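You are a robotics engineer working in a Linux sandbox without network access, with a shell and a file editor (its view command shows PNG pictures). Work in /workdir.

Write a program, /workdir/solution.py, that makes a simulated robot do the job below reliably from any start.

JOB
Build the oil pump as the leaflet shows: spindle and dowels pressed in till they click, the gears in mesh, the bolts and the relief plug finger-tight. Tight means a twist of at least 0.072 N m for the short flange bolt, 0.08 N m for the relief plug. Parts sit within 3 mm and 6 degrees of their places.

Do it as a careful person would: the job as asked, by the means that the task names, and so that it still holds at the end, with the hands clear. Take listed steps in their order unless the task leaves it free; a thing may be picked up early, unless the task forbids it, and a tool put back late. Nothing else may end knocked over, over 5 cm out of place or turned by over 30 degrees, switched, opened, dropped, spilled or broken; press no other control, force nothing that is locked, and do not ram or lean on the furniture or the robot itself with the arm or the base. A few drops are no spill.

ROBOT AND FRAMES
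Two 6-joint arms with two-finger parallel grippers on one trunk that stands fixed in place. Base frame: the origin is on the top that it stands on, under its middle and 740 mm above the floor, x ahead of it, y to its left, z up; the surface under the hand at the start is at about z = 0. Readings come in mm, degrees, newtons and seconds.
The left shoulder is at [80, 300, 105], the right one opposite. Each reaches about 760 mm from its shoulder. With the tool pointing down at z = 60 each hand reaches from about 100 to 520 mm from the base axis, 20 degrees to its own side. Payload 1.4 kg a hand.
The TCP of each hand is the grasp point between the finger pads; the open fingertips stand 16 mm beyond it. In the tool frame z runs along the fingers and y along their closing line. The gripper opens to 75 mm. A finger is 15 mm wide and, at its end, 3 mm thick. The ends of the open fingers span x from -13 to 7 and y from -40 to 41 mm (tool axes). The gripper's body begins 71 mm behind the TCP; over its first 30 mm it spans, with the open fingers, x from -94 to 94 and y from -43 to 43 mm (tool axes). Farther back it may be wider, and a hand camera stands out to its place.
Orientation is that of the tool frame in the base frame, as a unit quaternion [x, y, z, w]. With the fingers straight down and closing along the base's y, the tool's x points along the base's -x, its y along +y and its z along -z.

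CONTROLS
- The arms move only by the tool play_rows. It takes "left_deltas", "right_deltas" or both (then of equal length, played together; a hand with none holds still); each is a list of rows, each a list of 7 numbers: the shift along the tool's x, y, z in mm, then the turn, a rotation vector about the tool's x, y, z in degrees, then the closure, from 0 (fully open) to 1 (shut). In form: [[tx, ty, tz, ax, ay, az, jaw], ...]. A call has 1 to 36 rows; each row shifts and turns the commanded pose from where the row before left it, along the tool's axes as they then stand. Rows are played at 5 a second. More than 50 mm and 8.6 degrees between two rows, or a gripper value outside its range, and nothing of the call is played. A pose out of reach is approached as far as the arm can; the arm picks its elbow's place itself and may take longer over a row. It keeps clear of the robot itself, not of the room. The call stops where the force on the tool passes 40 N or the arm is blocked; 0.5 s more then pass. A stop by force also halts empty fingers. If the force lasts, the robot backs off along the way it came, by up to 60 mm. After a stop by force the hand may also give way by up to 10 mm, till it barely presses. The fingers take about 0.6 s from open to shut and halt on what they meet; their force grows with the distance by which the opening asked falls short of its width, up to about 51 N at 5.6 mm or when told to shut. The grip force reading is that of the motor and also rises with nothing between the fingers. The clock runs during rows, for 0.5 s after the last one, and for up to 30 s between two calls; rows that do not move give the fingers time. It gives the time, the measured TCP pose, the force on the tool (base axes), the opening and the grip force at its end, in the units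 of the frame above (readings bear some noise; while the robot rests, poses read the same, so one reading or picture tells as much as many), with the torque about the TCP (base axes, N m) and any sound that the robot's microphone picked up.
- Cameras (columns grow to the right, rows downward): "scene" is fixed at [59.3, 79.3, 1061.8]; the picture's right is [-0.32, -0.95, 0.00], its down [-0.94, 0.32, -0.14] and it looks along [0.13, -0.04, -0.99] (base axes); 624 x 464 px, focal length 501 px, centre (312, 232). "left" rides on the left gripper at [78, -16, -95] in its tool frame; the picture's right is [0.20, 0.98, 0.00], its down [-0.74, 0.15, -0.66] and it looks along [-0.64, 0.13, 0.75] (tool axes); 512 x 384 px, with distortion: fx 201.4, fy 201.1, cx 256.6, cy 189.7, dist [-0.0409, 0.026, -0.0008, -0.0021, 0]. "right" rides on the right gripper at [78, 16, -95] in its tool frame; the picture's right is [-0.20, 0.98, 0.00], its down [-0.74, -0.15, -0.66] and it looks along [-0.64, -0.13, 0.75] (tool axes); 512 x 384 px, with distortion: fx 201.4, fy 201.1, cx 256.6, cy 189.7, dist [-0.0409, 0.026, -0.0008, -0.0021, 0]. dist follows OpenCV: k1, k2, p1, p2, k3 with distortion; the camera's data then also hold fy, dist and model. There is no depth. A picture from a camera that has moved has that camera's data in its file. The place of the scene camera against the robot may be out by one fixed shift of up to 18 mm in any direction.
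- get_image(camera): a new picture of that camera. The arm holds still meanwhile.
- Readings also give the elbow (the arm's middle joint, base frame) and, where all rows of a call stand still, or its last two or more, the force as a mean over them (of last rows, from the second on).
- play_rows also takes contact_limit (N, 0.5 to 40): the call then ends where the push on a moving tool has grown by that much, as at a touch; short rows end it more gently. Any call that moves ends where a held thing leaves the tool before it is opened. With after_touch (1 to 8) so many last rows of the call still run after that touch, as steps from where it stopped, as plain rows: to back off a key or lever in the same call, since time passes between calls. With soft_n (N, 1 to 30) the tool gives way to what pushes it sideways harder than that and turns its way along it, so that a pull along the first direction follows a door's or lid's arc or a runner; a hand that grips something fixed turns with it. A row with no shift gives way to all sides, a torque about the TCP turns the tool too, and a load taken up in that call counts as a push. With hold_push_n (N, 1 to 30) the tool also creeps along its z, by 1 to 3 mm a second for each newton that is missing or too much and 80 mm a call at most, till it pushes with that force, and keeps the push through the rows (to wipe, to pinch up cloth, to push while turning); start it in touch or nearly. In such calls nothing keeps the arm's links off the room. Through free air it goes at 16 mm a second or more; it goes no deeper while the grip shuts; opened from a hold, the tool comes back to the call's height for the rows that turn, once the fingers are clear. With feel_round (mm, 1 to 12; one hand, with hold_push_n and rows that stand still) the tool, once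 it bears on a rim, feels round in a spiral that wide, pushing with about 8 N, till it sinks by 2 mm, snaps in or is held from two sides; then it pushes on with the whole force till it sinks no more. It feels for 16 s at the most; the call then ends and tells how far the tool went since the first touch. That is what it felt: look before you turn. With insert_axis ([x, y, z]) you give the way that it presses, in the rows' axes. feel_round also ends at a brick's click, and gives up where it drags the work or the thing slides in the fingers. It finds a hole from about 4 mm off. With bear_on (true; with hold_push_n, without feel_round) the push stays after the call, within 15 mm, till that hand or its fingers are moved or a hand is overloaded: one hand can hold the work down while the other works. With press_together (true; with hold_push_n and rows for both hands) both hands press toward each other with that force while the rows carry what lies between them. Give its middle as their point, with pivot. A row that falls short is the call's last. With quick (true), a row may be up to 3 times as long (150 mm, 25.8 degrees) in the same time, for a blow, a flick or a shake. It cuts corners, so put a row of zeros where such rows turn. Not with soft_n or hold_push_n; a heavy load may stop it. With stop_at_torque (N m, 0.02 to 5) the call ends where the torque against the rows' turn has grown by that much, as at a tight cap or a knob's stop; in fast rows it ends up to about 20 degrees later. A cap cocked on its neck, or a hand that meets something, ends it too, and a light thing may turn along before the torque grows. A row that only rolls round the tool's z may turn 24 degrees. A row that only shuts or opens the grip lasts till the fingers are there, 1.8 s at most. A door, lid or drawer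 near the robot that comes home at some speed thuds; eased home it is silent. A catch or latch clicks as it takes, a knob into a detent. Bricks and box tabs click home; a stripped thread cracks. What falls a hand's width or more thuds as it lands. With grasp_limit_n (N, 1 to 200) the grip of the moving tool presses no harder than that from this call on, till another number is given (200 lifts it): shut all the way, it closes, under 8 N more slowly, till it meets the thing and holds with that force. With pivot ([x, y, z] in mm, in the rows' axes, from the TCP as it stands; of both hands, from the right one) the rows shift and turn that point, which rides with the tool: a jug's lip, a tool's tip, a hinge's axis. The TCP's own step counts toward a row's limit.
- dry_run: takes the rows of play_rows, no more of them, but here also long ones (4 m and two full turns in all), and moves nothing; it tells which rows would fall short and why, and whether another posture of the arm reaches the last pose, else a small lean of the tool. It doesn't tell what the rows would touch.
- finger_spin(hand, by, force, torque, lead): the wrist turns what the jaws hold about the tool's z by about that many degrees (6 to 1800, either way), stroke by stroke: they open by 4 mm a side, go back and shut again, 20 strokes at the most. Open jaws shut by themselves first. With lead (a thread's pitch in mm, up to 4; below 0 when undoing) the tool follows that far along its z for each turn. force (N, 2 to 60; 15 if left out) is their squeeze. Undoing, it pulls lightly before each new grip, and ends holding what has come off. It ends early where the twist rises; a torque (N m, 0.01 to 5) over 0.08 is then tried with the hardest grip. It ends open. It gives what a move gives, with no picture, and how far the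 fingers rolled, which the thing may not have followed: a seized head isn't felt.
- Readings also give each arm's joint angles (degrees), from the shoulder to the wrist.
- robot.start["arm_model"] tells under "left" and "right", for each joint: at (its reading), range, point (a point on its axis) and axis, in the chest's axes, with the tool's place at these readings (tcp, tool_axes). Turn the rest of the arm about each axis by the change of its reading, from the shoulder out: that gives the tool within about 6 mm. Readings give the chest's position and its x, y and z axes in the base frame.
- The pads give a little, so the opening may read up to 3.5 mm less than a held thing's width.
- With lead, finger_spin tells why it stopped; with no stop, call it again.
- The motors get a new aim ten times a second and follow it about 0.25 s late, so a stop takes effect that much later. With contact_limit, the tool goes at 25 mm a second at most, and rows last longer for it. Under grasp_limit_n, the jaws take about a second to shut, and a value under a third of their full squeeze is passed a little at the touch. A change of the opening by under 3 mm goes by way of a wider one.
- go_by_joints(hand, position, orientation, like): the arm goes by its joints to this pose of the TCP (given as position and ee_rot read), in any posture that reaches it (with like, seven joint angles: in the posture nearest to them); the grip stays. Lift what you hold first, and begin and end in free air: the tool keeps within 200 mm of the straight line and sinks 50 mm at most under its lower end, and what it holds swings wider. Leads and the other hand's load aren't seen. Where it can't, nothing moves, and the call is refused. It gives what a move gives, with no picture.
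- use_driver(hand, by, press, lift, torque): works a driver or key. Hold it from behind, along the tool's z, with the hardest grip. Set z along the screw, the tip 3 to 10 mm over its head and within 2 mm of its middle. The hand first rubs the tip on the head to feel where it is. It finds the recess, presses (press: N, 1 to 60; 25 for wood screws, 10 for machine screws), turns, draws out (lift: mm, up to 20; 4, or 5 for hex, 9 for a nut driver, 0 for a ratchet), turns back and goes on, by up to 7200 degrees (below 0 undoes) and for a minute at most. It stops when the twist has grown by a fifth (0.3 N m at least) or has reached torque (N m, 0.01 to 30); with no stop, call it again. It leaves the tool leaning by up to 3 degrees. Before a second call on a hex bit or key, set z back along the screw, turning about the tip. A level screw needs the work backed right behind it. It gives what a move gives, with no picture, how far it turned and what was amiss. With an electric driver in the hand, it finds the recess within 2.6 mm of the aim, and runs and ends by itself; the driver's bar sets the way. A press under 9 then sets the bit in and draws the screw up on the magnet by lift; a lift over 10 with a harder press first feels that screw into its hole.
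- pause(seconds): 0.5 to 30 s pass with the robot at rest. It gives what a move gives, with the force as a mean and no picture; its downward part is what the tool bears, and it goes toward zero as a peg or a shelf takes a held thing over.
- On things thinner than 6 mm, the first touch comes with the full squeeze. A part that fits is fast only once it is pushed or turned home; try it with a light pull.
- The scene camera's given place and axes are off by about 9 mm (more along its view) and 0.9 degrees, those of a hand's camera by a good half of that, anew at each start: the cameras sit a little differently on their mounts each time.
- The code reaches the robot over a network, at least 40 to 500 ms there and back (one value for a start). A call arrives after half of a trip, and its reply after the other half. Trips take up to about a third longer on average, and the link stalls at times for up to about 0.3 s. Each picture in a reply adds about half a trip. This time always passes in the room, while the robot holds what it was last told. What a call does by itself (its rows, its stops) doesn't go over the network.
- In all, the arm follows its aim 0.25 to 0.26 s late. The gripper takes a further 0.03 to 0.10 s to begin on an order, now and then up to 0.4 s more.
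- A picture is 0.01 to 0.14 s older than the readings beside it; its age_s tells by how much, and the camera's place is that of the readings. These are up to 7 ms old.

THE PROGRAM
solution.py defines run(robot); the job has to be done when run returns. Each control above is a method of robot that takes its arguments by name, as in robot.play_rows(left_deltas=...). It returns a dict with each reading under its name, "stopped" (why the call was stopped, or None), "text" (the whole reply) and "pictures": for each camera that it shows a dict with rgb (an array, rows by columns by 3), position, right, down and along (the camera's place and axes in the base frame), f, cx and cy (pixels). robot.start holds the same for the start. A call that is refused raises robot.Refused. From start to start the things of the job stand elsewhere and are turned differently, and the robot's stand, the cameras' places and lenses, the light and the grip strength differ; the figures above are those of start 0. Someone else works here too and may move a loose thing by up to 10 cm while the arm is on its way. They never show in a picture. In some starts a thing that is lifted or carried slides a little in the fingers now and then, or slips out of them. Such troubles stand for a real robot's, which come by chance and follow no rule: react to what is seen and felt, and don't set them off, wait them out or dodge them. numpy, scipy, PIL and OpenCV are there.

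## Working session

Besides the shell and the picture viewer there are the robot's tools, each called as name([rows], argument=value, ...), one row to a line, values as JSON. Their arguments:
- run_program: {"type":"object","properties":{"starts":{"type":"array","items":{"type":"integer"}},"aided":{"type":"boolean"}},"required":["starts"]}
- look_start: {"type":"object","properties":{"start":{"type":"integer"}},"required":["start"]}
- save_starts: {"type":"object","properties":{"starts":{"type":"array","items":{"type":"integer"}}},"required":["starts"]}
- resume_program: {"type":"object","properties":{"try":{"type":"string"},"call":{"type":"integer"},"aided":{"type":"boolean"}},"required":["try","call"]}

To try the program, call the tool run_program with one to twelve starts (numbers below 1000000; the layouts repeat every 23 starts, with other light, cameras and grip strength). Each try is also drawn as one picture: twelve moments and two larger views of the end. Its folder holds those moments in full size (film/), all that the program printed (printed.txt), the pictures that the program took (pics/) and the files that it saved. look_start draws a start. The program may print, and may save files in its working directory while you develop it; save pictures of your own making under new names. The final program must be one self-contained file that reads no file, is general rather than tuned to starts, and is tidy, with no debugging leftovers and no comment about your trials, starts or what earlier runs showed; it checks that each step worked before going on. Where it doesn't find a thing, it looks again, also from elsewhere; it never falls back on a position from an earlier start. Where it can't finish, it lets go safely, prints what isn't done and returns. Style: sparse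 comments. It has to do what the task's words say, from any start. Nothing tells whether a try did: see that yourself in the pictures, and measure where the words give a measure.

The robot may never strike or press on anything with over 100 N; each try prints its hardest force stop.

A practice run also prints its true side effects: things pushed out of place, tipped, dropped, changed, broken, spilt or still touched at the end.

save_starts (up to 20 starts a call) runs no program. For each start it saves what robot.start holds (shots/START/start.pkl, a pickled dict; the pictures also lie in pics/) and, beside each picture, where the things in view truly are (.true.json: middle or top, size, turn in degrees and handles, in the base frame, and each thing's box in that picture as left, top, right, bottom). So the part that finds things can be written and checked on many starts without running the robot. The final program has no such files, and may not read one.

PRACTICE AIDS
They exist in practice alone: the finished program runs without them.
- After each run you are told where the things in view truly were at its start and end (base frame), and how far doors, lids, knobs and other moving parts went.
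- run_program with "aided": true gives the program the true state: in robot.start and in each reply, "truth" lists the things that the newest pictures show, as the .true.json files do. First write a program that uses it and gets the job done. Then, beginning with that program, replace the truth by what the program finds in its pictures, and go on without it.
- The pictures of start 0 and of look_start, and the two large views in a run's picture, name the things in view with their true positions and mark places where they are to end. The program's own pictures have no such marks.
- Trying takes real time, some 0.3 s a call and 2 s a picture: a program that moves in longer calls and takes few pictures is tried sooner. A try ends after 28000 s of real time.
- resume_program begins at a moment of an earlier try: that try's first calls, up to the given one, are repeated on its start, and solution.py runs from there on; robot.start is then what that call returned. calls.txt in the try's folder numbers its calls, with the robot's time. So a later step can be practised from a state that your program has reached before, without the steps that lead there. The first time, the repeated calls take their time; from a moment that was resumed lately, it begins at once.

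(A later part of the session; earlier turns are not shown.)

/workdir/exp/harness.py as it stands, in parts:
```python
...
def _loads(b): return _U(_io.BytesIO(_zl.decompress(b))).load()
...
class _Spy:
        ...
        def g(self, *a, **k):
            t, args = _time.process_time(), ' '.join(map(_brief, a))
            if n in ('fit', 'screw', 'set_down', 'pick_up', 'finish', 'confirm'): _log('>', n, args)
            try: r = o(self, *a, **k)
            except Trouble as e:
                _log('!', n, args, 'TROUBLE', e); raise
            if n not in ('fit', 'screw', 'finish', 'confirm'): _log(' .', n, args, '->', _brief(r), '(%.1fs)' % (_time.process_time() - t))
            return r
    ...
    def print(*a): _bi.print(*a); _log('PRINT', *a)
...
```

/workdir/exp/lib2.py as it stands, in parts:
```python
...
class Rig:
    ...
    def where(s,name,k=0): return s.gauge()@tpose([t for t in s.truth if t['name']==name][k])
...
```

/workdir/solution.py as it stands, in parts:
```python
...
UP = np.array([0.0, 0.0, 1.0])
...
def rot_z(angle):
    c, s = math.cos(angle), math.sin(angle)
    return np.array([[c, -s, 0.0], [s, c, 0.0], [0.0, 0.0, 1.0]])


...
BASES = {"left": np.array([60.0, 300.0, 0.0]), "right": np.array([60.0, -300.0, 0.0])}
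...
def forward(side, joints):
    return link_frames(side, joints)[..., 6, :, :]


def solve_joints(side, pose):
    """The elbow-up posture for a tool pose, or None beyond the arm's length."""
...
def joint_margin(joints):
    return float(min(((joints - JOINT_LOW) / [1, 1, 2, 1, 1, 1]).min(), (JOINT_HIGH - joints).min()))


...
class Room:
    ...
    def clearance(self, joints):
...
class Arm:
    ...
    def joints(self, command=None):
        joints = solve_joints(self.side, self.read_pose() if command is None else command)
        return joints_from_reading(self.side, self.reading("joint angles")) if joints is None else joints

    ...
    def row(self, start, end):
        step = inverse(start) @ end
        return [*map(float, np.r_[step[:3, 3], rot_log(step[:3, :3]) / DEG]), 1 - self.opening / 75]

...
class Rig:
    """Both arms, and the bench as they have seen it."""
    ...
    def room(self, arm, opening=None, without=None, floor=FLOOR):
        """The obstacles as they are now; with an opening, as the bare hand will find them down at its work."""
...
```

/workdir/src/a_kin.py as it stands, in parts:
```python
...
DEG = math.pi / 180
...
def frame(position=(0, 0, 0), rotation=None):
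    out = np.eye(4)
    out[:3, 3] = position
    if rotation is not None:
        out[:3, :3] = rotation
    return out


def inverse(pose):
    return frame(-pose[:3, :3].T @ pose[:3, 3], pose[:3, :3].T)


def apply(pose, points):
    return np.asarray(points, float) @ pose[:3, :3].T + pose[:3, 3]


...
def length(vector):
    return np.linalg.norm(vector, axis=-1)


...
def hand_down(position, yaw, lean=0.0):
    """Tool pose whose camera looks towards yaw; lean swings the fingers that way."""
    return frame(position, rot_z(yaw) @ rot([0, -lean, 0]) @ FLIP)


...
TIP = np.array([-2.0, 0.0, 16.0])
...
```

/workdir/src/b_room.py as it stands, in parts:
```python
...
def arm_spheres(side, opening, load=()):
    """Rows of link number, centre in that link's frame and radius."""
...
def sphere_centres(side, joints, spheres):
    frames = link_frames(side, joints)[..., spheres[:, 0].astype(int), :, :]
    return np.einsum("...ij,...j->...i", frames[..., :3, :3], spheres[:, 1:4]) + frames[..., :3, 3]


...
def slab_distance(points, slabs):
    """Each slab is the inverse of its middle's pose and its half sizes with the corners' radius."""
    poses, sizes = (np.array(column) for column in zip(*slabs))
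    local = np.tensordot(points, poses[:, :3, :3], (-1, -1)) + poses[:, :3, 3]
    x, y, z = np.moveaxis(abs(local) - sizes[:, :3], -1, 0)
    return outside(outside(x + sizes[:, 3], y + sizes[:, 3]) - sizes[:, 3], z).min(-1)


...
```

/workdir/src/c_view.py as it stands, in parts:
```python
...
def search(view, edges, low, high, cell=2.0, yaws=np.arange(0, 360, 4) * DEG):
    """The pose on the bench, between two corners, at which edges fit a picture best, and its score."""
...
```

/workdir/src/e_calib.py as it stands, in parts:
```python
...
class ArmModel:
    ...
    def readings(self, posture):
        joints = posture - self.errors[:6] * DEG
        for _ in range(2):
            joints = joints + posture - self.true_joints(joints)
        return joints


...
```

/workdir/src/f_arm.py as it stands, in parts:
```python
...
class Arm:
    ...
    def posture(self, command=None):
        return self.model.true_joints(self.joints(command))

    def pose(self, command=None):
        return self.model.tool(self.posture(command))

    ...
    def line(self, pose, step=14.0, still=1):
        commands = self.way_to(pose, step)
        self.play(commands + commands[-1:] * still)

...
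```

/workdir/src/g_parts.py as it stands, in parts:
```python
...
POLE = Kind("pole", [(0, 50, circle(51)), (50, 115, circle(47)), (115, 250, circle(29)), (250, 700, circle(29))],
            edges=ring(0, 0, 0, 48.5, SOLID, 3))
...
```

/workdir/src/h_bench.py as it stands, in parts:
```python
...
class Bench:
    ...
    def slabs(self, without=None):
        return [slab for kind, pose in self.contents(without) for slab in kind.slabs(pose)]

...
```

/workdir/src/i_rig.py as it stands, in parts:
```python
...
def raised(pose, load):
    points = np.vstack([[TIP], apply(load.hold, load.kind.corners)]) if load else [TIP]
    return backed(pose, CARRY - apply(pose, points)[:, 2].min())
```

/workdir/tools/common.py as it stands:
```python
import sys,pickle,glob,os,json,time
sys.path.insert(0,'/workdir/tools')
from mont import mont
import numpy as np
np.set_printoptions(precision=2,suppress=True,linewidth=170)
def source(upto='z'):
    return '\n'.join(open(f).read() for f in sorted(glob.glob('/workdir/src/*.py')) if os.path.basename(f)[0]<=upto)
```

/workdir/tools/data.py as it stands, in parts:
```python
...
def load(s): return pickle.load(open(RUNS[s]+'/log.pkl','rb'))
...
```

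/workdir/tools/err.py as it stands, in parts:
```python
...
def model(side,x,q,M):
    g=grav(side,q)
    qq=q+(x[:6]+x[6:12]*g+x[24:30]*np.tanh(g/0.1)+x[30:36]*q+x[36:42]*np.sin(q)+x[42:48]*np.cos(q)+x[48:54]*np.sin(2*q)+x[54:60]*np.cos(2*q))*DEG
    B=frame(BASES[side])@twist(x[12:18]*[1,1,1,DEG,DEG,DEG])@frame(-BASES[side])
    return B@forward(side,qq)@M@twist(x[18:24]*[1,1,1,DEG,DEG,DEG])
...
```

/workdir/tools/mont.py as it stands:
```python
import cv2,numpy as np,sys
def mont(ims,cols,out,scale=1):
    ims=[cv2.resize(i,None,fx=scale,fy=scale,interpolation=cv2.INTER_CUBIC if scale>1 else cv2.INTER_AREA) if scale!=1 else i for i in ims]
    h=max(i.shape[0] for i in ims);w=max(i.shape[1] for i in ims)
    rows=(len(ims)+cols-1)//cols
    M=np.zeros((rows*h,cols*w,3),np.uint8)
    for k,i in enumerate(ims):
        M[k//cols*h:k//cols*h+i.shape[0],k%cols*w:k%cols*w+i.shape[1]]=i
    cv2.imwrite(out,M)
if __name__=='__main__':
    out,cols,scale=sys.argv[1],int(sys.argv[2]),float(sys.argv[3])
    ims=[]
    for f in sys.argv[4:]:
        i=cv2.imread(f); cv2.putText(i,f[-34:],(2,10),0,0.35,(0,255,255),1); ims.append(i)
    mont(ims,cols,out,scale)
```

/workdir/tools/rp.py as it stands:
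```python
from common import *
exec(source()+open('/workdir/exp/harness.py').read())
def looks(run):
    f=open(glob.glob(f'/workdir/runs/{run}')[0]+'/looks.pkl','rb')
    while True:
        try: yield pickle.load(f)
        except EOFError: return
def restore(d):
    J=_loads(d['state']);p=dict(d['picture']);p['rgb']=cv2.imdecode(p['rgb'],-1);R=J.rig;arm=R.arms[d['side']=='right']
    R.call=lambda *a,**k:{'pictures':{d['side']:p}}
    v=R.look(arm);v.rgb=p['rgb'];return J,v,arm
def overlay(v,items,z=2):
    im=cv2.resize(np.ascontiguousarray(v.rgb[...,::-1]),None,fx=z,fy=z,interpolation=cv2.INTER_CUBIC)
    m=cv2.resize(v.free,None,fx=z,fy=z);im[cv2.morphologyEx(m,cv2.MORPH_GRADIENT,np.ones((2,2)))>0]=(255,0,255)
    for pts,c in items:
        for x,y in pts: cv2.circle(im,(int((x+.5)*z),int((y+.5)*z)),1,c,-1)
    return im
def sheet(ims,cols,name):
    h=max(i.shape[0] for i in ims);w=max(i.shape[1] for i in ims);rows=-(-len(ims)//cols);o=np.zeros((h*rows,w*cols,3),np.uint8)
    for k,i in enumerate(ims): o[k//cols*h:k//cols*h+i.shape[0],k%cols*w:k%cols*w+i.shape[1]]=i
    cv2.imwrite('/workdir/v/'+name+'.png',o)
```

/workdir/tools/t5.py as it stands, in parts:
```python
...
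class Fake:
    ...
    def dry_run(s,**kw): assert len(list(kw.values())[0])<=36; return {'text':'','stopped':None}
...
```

```bash
cd /workdir/runs && sed -n 128,166p 024_start9/out.txt | grep -E "choose_grasp|DRY" | cut -c1-190;  sed -n 182,215p 024_start9/out.txt | cut -c1-190 | grep -v "^[>P]"; grep -E "choose_grasp" 024_start15/out.txt | head -8 | cut -c1-250; grep -c DRY 024_start*/out.txt | tr '\n' ' '
```

```text
 . choose_grasp spindle [spindle<104.8 374.0 0.0 y12.3 t0.0>] -> [[36.87 left <104.9 374.8 45.1 y-92.7 t10.0> <-7.0 0.0 44.6 y-104.8 t10.0>] ] (0.7s)
  119 DRY left hand would fall short: row 1, 2 (row 1: the arm would meet the robot's body; short by 9.0 mm and 0.0 degrees; no clear posture reaches the last pose from here)
 . choose_grasp spindle [spindle<104.8 374.0 0.0 y12.3 t0.0>] -> [[44.61 left <104.1 377.5 44.7 y-77.7 t20.0> <-11.9 0.0 43.3 y-90.0 t20.0>] ] (0.7s)
  122 DRY left hand would fall short: row 1, 2 (row 1: the arm would meet the robot's body; short by 14.0 mm and 0.0 degrees; no clear posture reaches the last pose from here)
 . choose_grasp spindle [spindle<104.8 374.0 0.0 y12.3 t0.0>] -> [[47.35 left <104.5 374.7 45.1 y-62.7 t10.0> <-7.0 0.0 44.6 y-75.2 t10.0>] ] (0.7s)
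  125 DRY left hand would fall short: row 1, 2 (row 1: the arm would meet the robot's body; short by 10.0 mm and 0.0 degrees; no clear posture reaches the last pose from here)
 . choose_grasp spindle [spindle<104.8 374.0 0.0 y12.3 t0.0>] -> [[50.16 left <105.0 377.6 44.7 y-92.7 t20.0> <-11.9 0.0 43.3 y-104.1 t20.0>] ] (0.7s)
  128 DRY left hand would fall short: row 1, 2 (row 1: the arm would meet the robot's body; short by 11.0 mm and 0.0 degrees; no clear posture reaches the last pose from here)
 . choose_grasp spindle [spindle<104.8 374.0 0.0 y12.3 t0.0>] -> [[51.97 left <103.2 377.2 44.7 y-62.7 t20.0> <-11.9 0.0 43.3 y-75.9 t20.0>] ] (0.7s)
  131 DRY left hand would fall short: row 1, 2 (row 1: the arm would meet the robot's body; short by 17.0 mm and 0.0 degrees; no clear posture reaches the last pose from here)
  144 213s L8 tip 108.4 372.8 72.2 y-177 miss 2.8 -3.7 -3.8 F 0 -0 -0 M-0.05 w31.6/0 
 . choose_grasp spindle [spindle<105.2 371.4 0.0 y18.3 t0.0>] -> [[47.00 left <106.0 371.4 45.1 y-176.7 t10.0> <-7.0 0.0 44.6 y164.8 t10.0>] ] (0.6s)
  146 216s L3 tip 115.5 366.3 73.0 y-174 miss 2.1 -5.5 -3.0 F 0 0 -1 M0.00 w31.6/0 
  147 DRY left hand would fall short: row 2 (row 2: the arm would meet the robot's body; short by 24.0 mm and 0.0 degrees; no clear posture reaches the last pose from here; it does
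! pick_up spindle TROUBLE the left hand has to come another way
! fit spindle 1 TROUBLE the left hand has to come another way
 . choose_grasp spindle [spindle<105.2 371.4 0.0 y18.3 t0.0>] -> [[61.61 left <108.7 371.6 44.7 y-176.7 t20.0> <-11.9 0.0 43.3 y164.1 t20.0>] ] (0.6s)
  149 218s L4 tip 127.4 368.0 71.9 y-174 miss 5.2 -4.3 -4.1 F 0 -0 1 M0.01 w31.6/0 
  150 DRY left hand would fall short: row 2 (row 2: the arm would meet the robot's body; short by 19.0 mm and 0.0 degrees; no clear posture reaches the last pose from here; it does
! pick_up spindle TROUBLE the left hand has to come another way
! fit spindle 1 TROUBLE the left hand has to come another way
 . choose_grasp spindle [spindle<105.2 371.4 0.0 y18.3 t0.0>] -> [[62.17 left <105.9 374.9 44.7 y-101.7 t20.0> <-11.9 0.0 43.3 y-118.5 t20.0>] ] (0.4s)
  152 222s L13 tip 112.0 384.4 71.0 y-100 miss 3.4 -3.7 -5.0 F 1 -1 1 M-0.01 w31.6/0 
  153 DRY left hand would fall short: row 1, 2 (row 1: the arm would meet the robot's body; short by 15.0 mm and 0.0 degrees; no clear posture reaches the last pose from here)
! pick_up spindle TROUBLE the left hand has to come another way
! fit spindle 1 TROUBLE the left hand has to come another way
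 . choose_grasp spindle [spindle<105.2 371.4 0.0 y18.3 t0.0>] -> [[65.69 left <108.7 370.6 44.7 y168.3 t20.0> <-11.9 0.0 43.3 y148.4 t20.0>] ] (0.4s)
  155 228s L19 tip 125.9 363.3 73.3 y171 miss 4.0 -4.6 -2.7 F 1 -0 1 M0.02 w31.6/0 
  157 PIC left 
 . locate  spindle<105.2 371.4 0.0 y18.3 t0.0> -> <106.4 372.0 0.0 y24.3 t0.0> (0.0s)
 . choose_grasp spindle [spindle<106.4 372.0 0.0 y24.3 t0.0>] -> [[55.66 left <110.0 371.6 44.7 y174.3 t20.0> <-11.9 0.0 43.3 y148.4 t20.0>] ] (0.5s)
  159 231s L3 tip 126.8 365.2 72.6 y176 miss 3.4 -5.0 -3.4 F -1 -0 0 M0.00 w31.6/0 
 . choose_grasp dowel [dowel<123.0 297.4 0.0 y28.5 t0.0> dowel<128.1 240.2 0.0 y8.7 t0.0>] -> [[31.23 left <126.2 240.9 31.0 y158.7 t0.0> <-2.0 0.0 31.0 y150.0 t0.0>] ] (0.7s)
 . choose_grasp dowel [dowel<123.0 297.4 0.0 y28.5 t0.0> dowel<128.1 240.2 0.0 y8.7 t0.0>] -> [[35.32 left <128.9 240.1 31.1 y173.7 t10.0> <-4.6 0.0 30.8 y164.8 t10.0>] ] (1.2s)
 . choose_grasp dowel [dowel<129.3 241.2 0.0 y2.0 t0.0>] -> [[30.93 left <130.1 241.0 31.1 y167.0 t10.0> <-4.6 0.0 30.8 y164.8 t10.0>] ] (0.8s)
 . choose_grasp dowel [dowel<123.0 297.4 0.0 y28.5 t0.0>] -> [[165.29 left <128.8 303.0 29.0 y-136.5 t37.0> <-11.0 0.0 28.0 y-161.5 t37.0>] ] (1.9s)
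 . choose_grasp dowel [dowel<124.1 299.0 0.0 y36.9 t0.0>] -> [[155.01 left <129.1 302.8 29.9 y-143.1 t30.0> <-9.5 0.0 29.0 y180.0 t30.0>] ] (1.7s)
 . choose_grasp dowel [dowel<109.8 -80.3 0.0 y-0.1 t0.0>] -> [[9.48 left <107.8 -80.3 31.0 y179.9 t0.0> <-2.0 0.0 31.0 y-180.0 t0.0>] ] (0.3s)
 . choose_grasp dowel [dowel<111.1 -80.3 0.0 y10.1 t0.0>] -> [[8.56 left <109.1 -80.1 31.0 y175.1 t0.0> <-2.0 0.0 31.0 y165.0 t0.0>] ] (0.3s)
 . choose_grasp spindle [spindle<375.3 382.7 0.0 y27.3 t0.0>] -> [[10.05 left <373.3 382.8 45.0 y177.3 t0.0> <-2.0 0.0 45.0 y150.0 t0.0>] ] (0.2s)
024_start10/out.txt:0 024_start11/out.txt:1 024_start14/out.txt:4 024_start15/out.txt:1 024_start16/out.txt:0 024_start3/out.txt:0 024_start4/out.txt:0 024_start5/out.txt:5 024_start6/out.txt:9 024_start7/out.txt:0 024_start8/out.txt:0 024_start9/out.txt:18 
```

```bash
cd /workdir/tools && cat > m3.py <<'E'
exec(open('/workdir/tools/rp.py').read())
def own(arm,q,op):
    S=arm_spheres(arm.side,op);P=sphere_centres(arm.side,q,S);h,t=S[:,0]>=3,S[:,0]<=1
    D=length(P[h][:,None]-P[t][None])-S[h,4][:,None]-S[t,4];i,j=np.unravel_index(D.argmin(),D.shape);return '%5.1f %s %s'%(D.min(),S[h][i].astype(int),S[t][j].astype(int))
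for s in (9,6,5,14,15,11):
    f=sorted(glob.glob(f'/workdir/runs/024_start{s}/state_*'),key=lambda f:int(f.split('_')[-1]))[-1];J=_loads(open(f,'rb').read())
    for arm in J.rig.arms:
        for p in arm.barred:
            q=arm.model.posture(p,30);u=arm.model.posture(raised(p,None),30)
            if q is not None: print(s,(q/DEG).round().astype(int),'true',own(arm,q,32),'read',own(arm,arm.model.readings(q),32)[:6],'up',own(arm,arm.model.readings(u),32))
    if s==9:
        arm=J.rig.arms[0];q=arm.model.posture(hand_down((102.5,376.6,31.5),1*DEG,-10*DEG)@frame(-TIP),30);print('CONTACT',q/DEG,own(arm,q,32),arm.model.errors[:6])
E
python m3.py | sed 's/  */ /g'
```

```text
9 [ 67 -32 145 68 1 20] true 5.8 [ 6 -4 29 -54 14] [ 0 18 0 -20 46] read 4.2 up 17.7 [ 6 86 -16 -103 19] [ 1 0 0 60 33]
9 [ 72 -33 145 69 1 31] true -1.5 [ 6 -4 29 -54 14] [ 0 18 0 -20 46] read 12.0 up 23.5 [ 6 3 19 -4 3] [ 0 18 0 -20 46]
9 [ 78 -22 142 69 -3 24] true 8.4 [ 6 -2 24 -32 9] [ 0 18 0 -20 46] read 20.9 up 30.3 [ 6 4 18 6 2] [ 0 18 0 -20 46]
9 [ 71 -20 141 69 -2 16] true 8.7 [ 6 86 -16 -103 19] [ 1 0 0 60 33] read 6.8 up 21.4 [ 6 86 -16 -103 19] [ 1 0 0 60 33]
9 [ 82 -10 139 71 -6 20] true 15.9 [ 6 -2 24 -32 9] [ 0 18 0 -20 46] read 20.5 up 33.3 [ 6 86 -16 -103 19] [ 1 0 0 105 33]
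9 [ 84 -25 144 70 -5 33] true 0.6 [ 6 -4 29 -54 14] [ 0 18 0 -20 46] read 11.6 up 24.6 [ 6 4 18 6 2] [ 0 18 0 -20 46]
9 [ 74 -8 137 71 -4 13] true 10.8 [ 6 86 -16 -103 19] [ 1 0 0 60 33] read 7.1 up 23.4 [ 6 86 -16 -103 19] [ 1 0 0 105 33]
9 [ 90 -13 141 71 -8 26] true 8.5 [ 6 -2 24 -32 9] [ 0 18 0 -20 46] read 17.9 up 28.0 [ 6 4 17 14 2] [ 0 18 0 -20 46]
9 [ 33 -24 144 70 5 -29] true 0.7 [ 6 -4 -29 -54 14] [ 0 18 0 -20 46] read 12.6 up 26.1 [ 6 86 -16 -103 19] [ 1 0 0 105 33]
9 [ 28 -12 141 71 8 -23] true 0.9 [ 6 86 -16 -103 19] [ 1 0 0 60 33] read 8.4 up 20.2 [ 6 86 -16 -103 19] [ 1 0 0 105 33]
9 [ 69 -8 137 71 -3 9] true 2.3 [ 6 86 -16 -103 19] [ 1 0 0 60 33] read -0.8 up 17.5 [ 6 86 -16 -103 19] [ 1 0 0 105 33]
9 [ 23 -14 142 71 10 -27] true 5.3 [ 6 -4 -29 -54 14] [ 0 18 0 -20 46] read 15.8 up 26.1 [ 6 86 -16 -103 19] [ 1 0 0 105 33]
9 [ 96 -17 143 71 -10 32] true -0.2 [ 6 -4 29 -54 14] [ 0 18 0 -20 46] read 7.2 up 21.3 [ 6 4 17 14 2] [ 0 18 0 -20 46]
9 [ 82 1 135 73 -8 15] true 21.0 [ 6 3 19 -4 3] [ 0 18 0 -20 46] read 18.8 up 33.4 [ 6 86 -16 -103 19] [ 1 0 0 105 33]
9 [ 91 -2 138 72 -11 21] true 14.9 [ 6 -2 24 -32 9] [ 0 18 0 -20 46] read 25.1 up 33.9 [ 6 4 17 14 2] [ 0 18 0 -20 46]
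9 [ 73 3 133 74 -5 10] true 15.0 [ 6 86 -16 -103 19] [ 1 0 0 60 33] read 9.9 up 28.0 [ 6 86 -16 -103 19] [ 1 0 0 105 33]
9 [101 -6 141 72 -13 26] true 6.6 [ 6 -4 29 -54 14] [ 0 18 0 -20 46] read 13.2 up 25.3 [ 6 4 17 14 2] [ 0 18 0 -20 46]
9 [ 64 4 132 74 -2 5] true 6.1 [ 6 86 -16 -103 19] [ 1 0 0 60 33] read 2.3 up 23.4 [ 6 86 -16 -103 19] [ 1 0 0 105 33]
CONTACT [ 34.09 -24.38 143.23 70.46 5.69 -32.65] 1.5 [ 6 -4 -29 -54 14] [ 0 18 0 -20 46] [ 0.95 0.56 -0.5 4.25 -2.63 1.63]
6 [-102 -24 145 59 -1 -44] true 28.6 [ 6 -4 -29 -54 14] [ 0 18 0 -20 46] read 31.0 up 48.0 [ 6 3 -19 -4 3] [ 0 18 0 -20 46]
6 [-74 -24 145 59 -1 49] true 25.9 [ 6 -4 29 -54 14] [ 0 18 0 -20 46] read 30.9 up 47.8 [ 6 -2 24 -32 9] [ 0 18 0 -20 46]
6 [-77 -22 144 58 -1 37] true 31.3 [ 6 -4 29 -54 14] [ 0 18 0 -20 46] read 36.1 up 50.4 [ 6 3 19 -4 3] [ 0 18 0 -20 46]
6 [-80 -21 143 58 -1 25] true 29.3 [ 6 86 -16 -103 19] [ 0 18 0 -20 46] read 31.2 up 47.5 [ 6 86 -16 -103 19] [ 1 0 0 60 33]
6 [-104 -26 146 60 -1 -56] true 24.1 [ 6 -4 -29 -54 14] [ 0 18 0 -20 46] read 28.5 up 45.1 [ 6 -2 -24 -32 9] [ 0 18 0 -20 46]
6 [-106 -29 147 61 -1 -69] true 14.2 [ 6 -28 -36 -52 20] [ 0 18 0 -20 46] read 19.0 up 38.0 [ 6 -28 -36 -52 20] [ 0 18 0 -20 46]
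6 [-72 -27 147 61 -1 61] true 18.7 [ 6 -28 36 -52 20] [ 0 18 0 -20 46] read 23.5 up 41.5 [ 6 -28 36 -52 20] [ 0 18 0 -20 46]
6 [-70 -30 148 62 -1 75] true 8.5 [ 6 -55 48 -66 20] [ 0 18 0 -20 46] read 12.2 up 34.2 [ 6 -28 36 -52 20] [ 0 18 0 -20 46]
6 [-98 -22 144 58 -1 -32] true 10.7 [ 6 86 -16 -103 19] [ 1 0 0 20 33] read 11.2 up 30.4 [ 6 86 -16 -103 19] [ 1 0 0 60 33]
5 [-81 12 130 67 1 -3] true 7.3 [ 6 86 -16 -103 19] [ 1 0 0 60 33] read 2.7 up 27.7 [ 6 86 -16 -103 19] [ 1 0 0 155 33]
5 [-81 3 134 63 2 -8] true 4.7 [ 6 86 -16 -103 19] [ 1 0 0 60 33] read -5.4 up 23.1 [ 6 86 -16 -103 19] [ 1 0 0 105 33]
5 [87 32 90 28 5 8] true 158.2 [ 3 0 0 0 42] [ 1 0 0 264 52] read 158.2 up 158.2 [ 3 0 0 0 42] [ 1 0 0 264 52]
5 [ 87 24 110 3 7 7] true 158.2 [ 3 0 0 0 42] [ 1 0 0 264 52] read 158.2 up 158.2 [ 3 0 0 0 42] [ 1 0 0 264 52]
5 [ 93 -24 141 63 0 54] true 35.4 [ 6 -4 29 -54 14] [ 0 18 0 -20 46] read 33.5 up 48.3 [ 6 -2 24 -32 9] [ 0 18 0 -20 46]
15 [-38 -31 148 64 0 17] true 3.8 [ 6 86 -16 -103 19] [ 1 0 0 20 33] read 0.5 up 17.4 [ 6 86 -16 -103 19] [ 1 0 0 60 33]
```

```bash
cd /workdir && cat src/*.py > solution.py && cat >> solution.py <<'E'

import pickle
def run(robot):
    rig = Rig(robot); arm = rig.arms[0]; rng = np.random.default_rng(1); out = []
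    while len(out) < 420:
        r, a = rng.uniform(45, 170), rng.uniform(-110, 110) * DEG
        yaw, lean = rng.uniform(0, 6.283), rng.choice([0, 0, 15, -15, 30, -30]) * DEG
        place = BASES['left'] + r * rot_z(a)[:, 0]
        if len(out) >= 340: place = rng.uniform(60, 190) * rot_z(rng.uniform(-20, 100) * DEG)[:, 0]
        poses = [hand_down(place + z * UP, yaw, lean) @ frame(-TIP) for z in np.arange(121, 0, -4)]
        qs = [solve_joints('left', p) for p in poses]
        if any(q is None or joint_margin(q) < 0 for q in qs): continue
        arm.opening = float(rng.choice([75, 32]))
        gaps = rig.room(arm, arm.opening).clearance(np.array(qs))
        if gaps[0] < 6 or gaps.min() > 22: continue
        q0 = arm.joints()
        stops = [arm.command] + list(forward('left', np.linspace(q0, qs[0], 6)[1:-1])) + poses
        rep = robot.dry_run(left_deltas=[arm.row(a, b) for a, b in zip(stops, stops[1:])])
        out.append((np.array(qs), arm.opening, rep['text']))
    pickle.dump(out, open('dry.pkl', 'wb'))
E
```

```text
(no output)
```

run_program(starts=[0], aided=true)

```text
start 0: the program ran to its end; ended at 76 s after 420 calls; force stops 0; side effects: none; picture: runs/025_start0/film.png
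truly, at the start (base frame, mm): oil pump body middle [286.0, 61.0, 25.0], turned 56.0 degrees; idler gear middle [399.0, 70.0, 10.0], turned -169.0 degrees; drive gear middle [109.0, 110.0, 28.0], turned -106.0 degrees; pump cover middle [393.0, -125.0, 8.0], turned -35.0 degrees; relief plunger middle [294.0, 165.0, 9.0], turned 41.0 degrees; idler spindle middle [360.0, 287.0, 20.0], turned -42.0 degrees; dowel middle [413.0, 274.0, 12.0], turned -38.0 degrees; short flange bolt middle [425.0, -298.0, 18.0], turned 163.0 degrees; short flange bolt middle [101.0, -105.0, 18.0], turned -94.0 degrees; short flange bolt middle [166.0, -62.0, 18.0], turned -35.0 degrees; short flange bolt middle [416.0, -41.0, 18.0], turned -70.0 degrees; relief plug middle [283.0, -67.0, 18.0], turned 83.0 degrees; pump parts holder middle [270.0, 280.0, 7.0], turned -90.0 degrees; short bolt holder middle [265.0, -190.0, 11.0], turned -90.0 degrees; leaflet middle [581.0, 59.0, 133.0], turned -87.0 degrees; red bench bin middle [690.0, 530.0, 38.0], turned -88.0 degrees
truly, at the end (base frame, mm): oil pump body middle [286.0, 61.0, 25.0], turned 56.0 degrees; idler gear middle [399.0, 70.0, 10.0], turned -169.0 degrees; drive gear middle [109.0, 110.0, 28.0], turned -106.0 degrees; pump cover middle [393.0, -125.0, 8.0], turned -35.0 degrees; relief plunger middle [294.0, 165.0, 9.0], turned 41.0 degrees; idler spindle middle [360.0, 287.0, 20.0], turned -42.0 degrees; dowel middle [413.0, 274.0, 12.0], turned -38.0 degrees; short flange bolt middle [425.0, -298.0, 18.0], turned 163.0 degrees; short flange bolt middle [101.0, -105.0, 18.0], turned -94.0 degrees; short flange bolt middle [166.0, -62.0, 18.0], turned -35.0 degrees; short flange bolt middle [416.0, -41.0, 18.0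], turned -70.0 degrees; relief plug middle [283.0, -67.0, 18.0], turned 83.0 degrees; pump parts holder middle [270.0, 280.0, 7.0], turned -90.0 degrees; short bolt holder middle [265.0, -190.0, 11.0], turned -90.0 degrees; leaflet middle [581.0, 59.0, 133.0], turned -87.0 degrees; red bench bin middle [690.0, 530.0, 38.0], turned -88.0 degrees
```

```bash
cd /workdir/tools && python - <<'E'
import pickle,re,collections
D=pickle.load(open('/workdir/runs/025_start0/dry.pkl','rb'))
c=collections.Counter(re.sub(r'(N, )+','N, ',re.sub(r'[0-9.]+','N',t))[:200] for _,_,t in D)
for k,v in c.most_common(8): print(v,k)
for d in D[:6]: print(d[2][:300])
E
```

```text
149 every row is in reach
103 left hand would fall short: row N, N (row N: the arm would meet the robot's body; short by N mm and N degrees; no clear posture reaches the last pose from here)
42 left hand would fall short: row N, N (row N: the arm would meet the robot's body; short by N mm and N degrees; no clear posture reaches the last pose from here; it does with the tool turned by [-N, -N
41 left hand would fall short: row N, N (row N: the arm would meet the robot's body; short by N mm and N degrees; no clear posture reaches the last pose from here; it does with the tool turned by [-N, N]
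39 left hand would fall short: row N, N (row N: the arm would meet the robot's body; short by N mm and N degrees; no clear posture reaches the last pose from here; it does with the tool turned by [N, N] 
17 left hand would fall short: row N, N (row N: the arm would meet the robot's body; short by N mm and N degrees; no clear posture reaches the last pose from here; it does with the tool turned by [N, -N,
13 left hand would fall short: row N, N (row N: the arm would meet the robot's body; short by N mm and N degrees; no clear posture reaches the last pose from here; it does with the tool turned by [N, -N]
11 left hand would fall short: row N, N (row N: the arm would meet the robot's body; short by N mm and N degrees; another posture of the arm reaches the last pose)
left hand would fall short: row 13, 14, 15, 16, 17, 18, 19, 20, 21, 22, 23, 24, 25, 26, 27, 28, 29, 30, 31, 32, 33, 34, 35 (row 13: the arm would meet the robot's body; short by 6.0 mm and 0.0 degrees; no clear posture reaches the last pose from here)
left hand would fall short: row 21, 22, 23, 24, 25, 26, 27, 28, 29, 30, 31, 32, 33, 34, 35 (row 21: the arm would meet the robot's body; short by 5.0 mm and 0.0 degrees; no clear posture reaches the last pose from here)
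every row is in reach
every row is in reach
left hand would fall short: row 29, 30, 31, 32, 33, 34, 35 (row 29: the arm would meet the robot's body; short by 4.0 mm and 0.0 degrees; no clear posture reaches the last pose from here; it does with the tool turned by [-6.0, 14.0, 0.0] degrees about the base axes)
every row is in reach
```

```bash
cd /workdir/tools && cat > m4.py <<'E'
from common import *
exec(source('h'));import re
D=pickle.load(open('/workdir/runs/025_start0/dry.pkl','rb'));R=[]
for n,(qs,op,t) in enumerate(D):
    m=re.search(r'\(row (\d+): the arm would meet.*?short by ([\d.]+)',t)
    if m:
        k=int(m.group(1))-5-float(m.group(2))/4
        if k<0: continue
        i=int(k);R.append((n>=340,1,qs[i]+(k-i)*(qs[min(i+1,30)]-qs[i]),op))
    elif 'every' in t: R.append((n>=340,0,qs[-1],op))
def own(q,op):
    S=arm_spheres('left',op);P=sphere_centres('left',q,S);h,t=S[:,0]==6,S[:,0]<=1
    return P[h],S[h,4],(length(P[h][:,None]-P[t][None])-S[h,4][:,None]-S[t,4]).min()
X=[(p,hit,*own(q,op)) for p,hit,q,op in R]
B=[x for x in X if not x[0]];hit=np.array([x[1] for x in B])>0;print(len(B),hit.sum())
def gap(p): return np.array([min((slab_distance(P,[(inverse(frame(BASES['left']+(p[4],0,0))),(p[0],p[1],p[2],0))])-r).min()-p[3],o-p[5]) for _,_,P,r,o in B])
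def res(p): g=gap(p);return np.r_[np.where(hit,g,np.minimum(g,0)),0.05*p[4]]
for p0 in ([36,100,60,5,0,0],[36,100,20,15,0,10]):
    s=optimize.least_squares(res,p0,loss='soft_l1',f_scale=2);r=res(s.x)[:-1];print(s.x,s.cost,np.percentile(r[hit],[1,5,25,50,75,95,99]),np.sort(r[~hit])[:6])
P=[x for x in X if x[0]];g=np.array([(slab_distance(Pp,POLE.slabs(frame()))-r).min() for _,_,Pp,r,o in P]);h=np.array([x[1] for x in P])>0
print('pole hit',np.sort(g[h]).round(),'free',np.sort(g[~h]).round())
E
python m4.py
```

```text
322 221
[ 56.13 135.59  81.68 -22.51   3.03   7.13] 2292.47838057443 [-11.58  -9.7   -3.5    0.17   5.16  18.73  22.34] [-16.22 -15.72 -15.56 -12.68 -10.17  -8.9 ]
[-95.24 101.06 106.43  88.3   -5.39   7.65] 2436.9389441726107 [-12.82 -11.04  -5.31   0.96   4.6   18.58  21.82] [-16.75 -16.24 -16.08  -9.42  -9.11  -8.45]
pole hit [-7. -4. -4. -2. -1. -1.  1.  9. 11. 11. 13. 13. 15. 16. 24. 24. 31. 37. 39. 41. 43. 46. 49. 50. 50. 50. 55. 55. 59. 90. 91.] free [-9. -4. -2. -1. -1. -0.  0.  1.  3.  3.  6.  8. 13. 17. 19. 21. 21. 22. 23. 24. 24. 25. 26. 27. 29. 32. 36. 36. 38. 39. 40. 41. 44. 44. 46. 47. 49. 50. 50. 50. 57. 60.
 70. 70. 72. 79. 80. 85.]
```

```bash
cd /workdir/tools && cat > m5.py <<'E'
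exec(open('m4.py').read().split('B=[x')[0])
im=np.full((900,1300,3),255,np.uint8)
def px(x,y): return int(650-2.6*y),int(620-2.6*x)
cv2.rectangle(im,px(-36,-100),px(36,100),(0,0,0),1)
for (p,hit,q,op),(_,_,P,r,o) in zip(R,X):
    T=forward('left',q);t=apply(T,TIP)-BASES['left']
    a,b=(apply(T,TIP+(0,s*op/2,0))-BASES['left'] for s in (-1,1));c=apply(T,TIP+(-10,0,0))-BASES['left']
    col=(0,0,255) if hit and o>12 else (255,150,0) if hit else (0,180,0)
    if col==(255,150,0): continue
    cv2.line(im,px(*a[:2]),px(*b[:2]),col,1);cv2.line(im,px(*t[:2]),px(*c[:2]),col,2)
    if hit: cv2.putText(im,'%d'%t[2],px(*t[:2]),0,.45,(0,0,0),1)
cv2.imwrite('/workdir/v/m5.png',im)
E
python m5.py
```

```text
(no output)
```

View /workdir/v/m5.png

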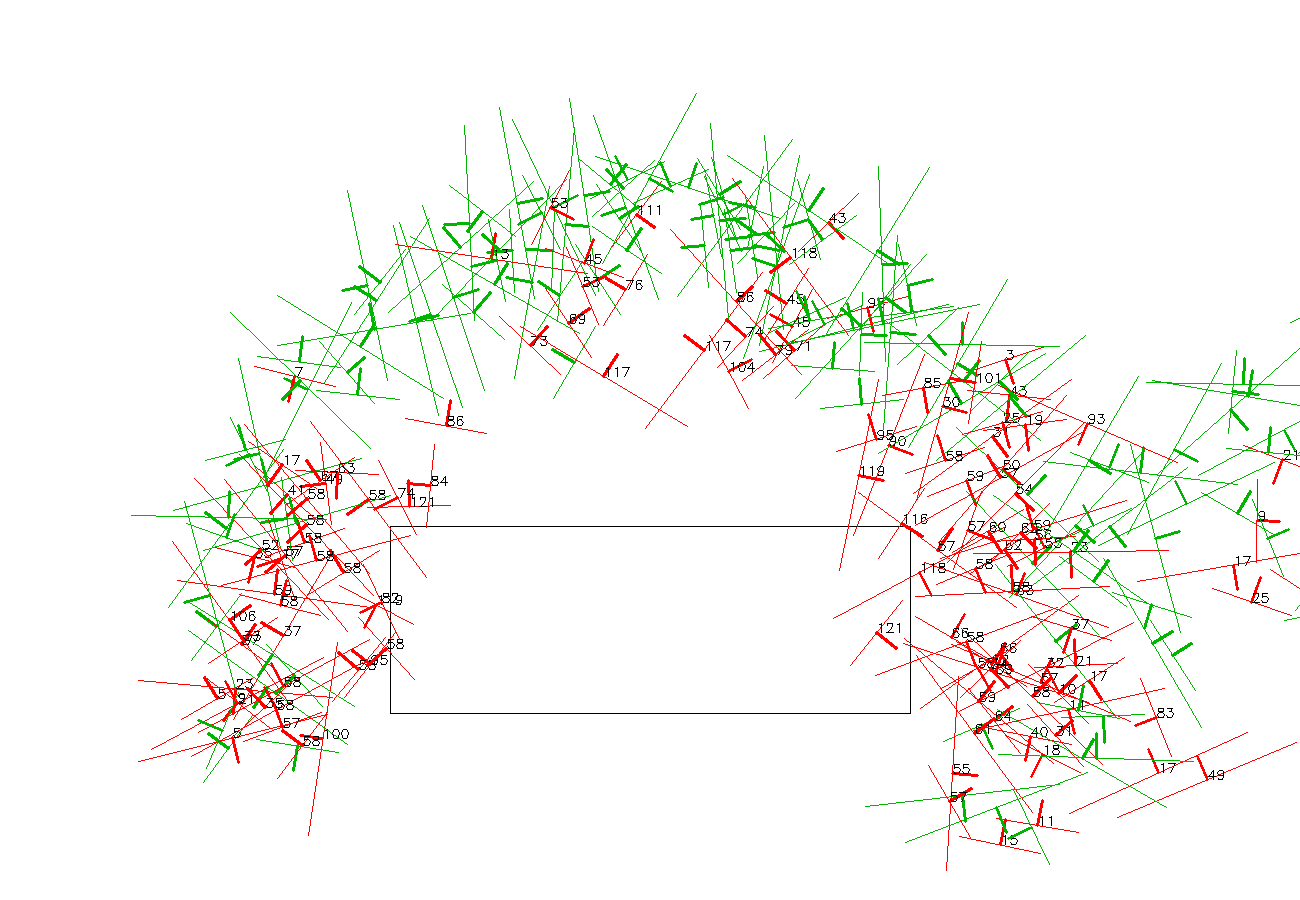

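```bash
cd /workdir/tools && sed -i 's/X=\[(p,hit,\*own(q,op))/X=[(p,hit,*own(q,75))/' m4.py && python m4.py | cut -c1-250
```

```text
322 221
[ 38.96 111.15  61.56  -2.82  -1.58   5.1 ] 1561.3805876033512 [-14.29  -8.87  -2.78   0.26   4.05   7.98   9.29] [-17.91 -17.85 -14.2  -13.69 -13.53 -12.25]
[ 29.13 103.61  52.52   6.76  -1.25   5.31] 1576.2925762971956 [-14.5   -9.08  -2.99   0.19   4.07   8.19   9.41] [-18.12 -18.06 -14.41 -13.9  -13.74 -12.57]
pole hit [-18. -13.  -9.  -9.  -5.  -4.  -2.  -1.  -1.  -1.   2.   9.  11.  15.  16.  20.  24.  26.  32.  32.  36.  37.  37.  38.  43.  43.  49.  50.  50.  87.  91.] free [-24.  -9.  -9.  -7.  -3.  -2.  -1.  -1.  -0.   0.   1.   3.   6.   7.   8.   8
  40.  41.  44.  44.  46.  47.  50.  50.  50.  56.  63.  70.  70.  79.  85.]
```

```bash
cd /workdir/tools && cat > m6.py <<'E'
exec(open('m4.py').read().split('X=[')[0])
for sel,use in ((75,75),(32,32),(32,55),(32,75)):
    B=[(hit,*own(q,use)) for p,hit,q,op in R if op==sel and not p];hit=np.array([x[0] for x in B])>0
    def gap(p): return np.array([min((slab_distance(P,[(inverse(frame(BASES['left'])),(p[0],p[1],p[2],0))])-r).min()-4,o-p[3]) for _,P,r,o in B])
    def res(p): g=gap(p);return np.where(hit,g,np.minimum(g,0))
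    s=optimize.least_squares(res,[36,100,55,0],loss='soft_l1',f_scale=2);r=res(s.x);print(sel,use,len(B),s.x,round(s.cost),np.percentile(r[hit],[5,25,50,75,95]),np.sort(r[~hit])[:6])
E
python m6.py; python - <<'E'
exec(open('/workdir/tools/rp.py').read())
for d in looks('024_start15'):
    if 45<d['n']<100:
        J,v,arm=restore(d)
        if arm.side=='left' and length(arm.pose()[:2,3]-(125,280))<70: print(d['n'],end=' ')
E
```

```text
75 75 161 [ 29.32 106.27  55.08   6.32] 794 [-9.33 -3.62  0.49  3.27  6.56] [-15.42 -14.92 -14.75  -8.61  -8.1   -6.19]
32 32 161 [ 32.85 123.84  55.26   9.35] 1364 [-11.96  -4.71   0.21   7.82  19.37] [-9.42 -8.69 -6.76 -5.64 -2.11 -1.15]
32 55 161 [ 35.   112.17  55.3    6.63] 944 [-9.24 -3.26 -0.23  5.49 12.56] [-12.81  -9.7   -9.42  -5.53  -3.99  -3.52]
32 75 161 [ 32.5  105.44  55.04   4.55] 764 [-8.34 -2.24  0.1   3.94  9.04] [-17.36 -17.3  -12.54  -9.6   -7.52  -5.61]
57 85 
```

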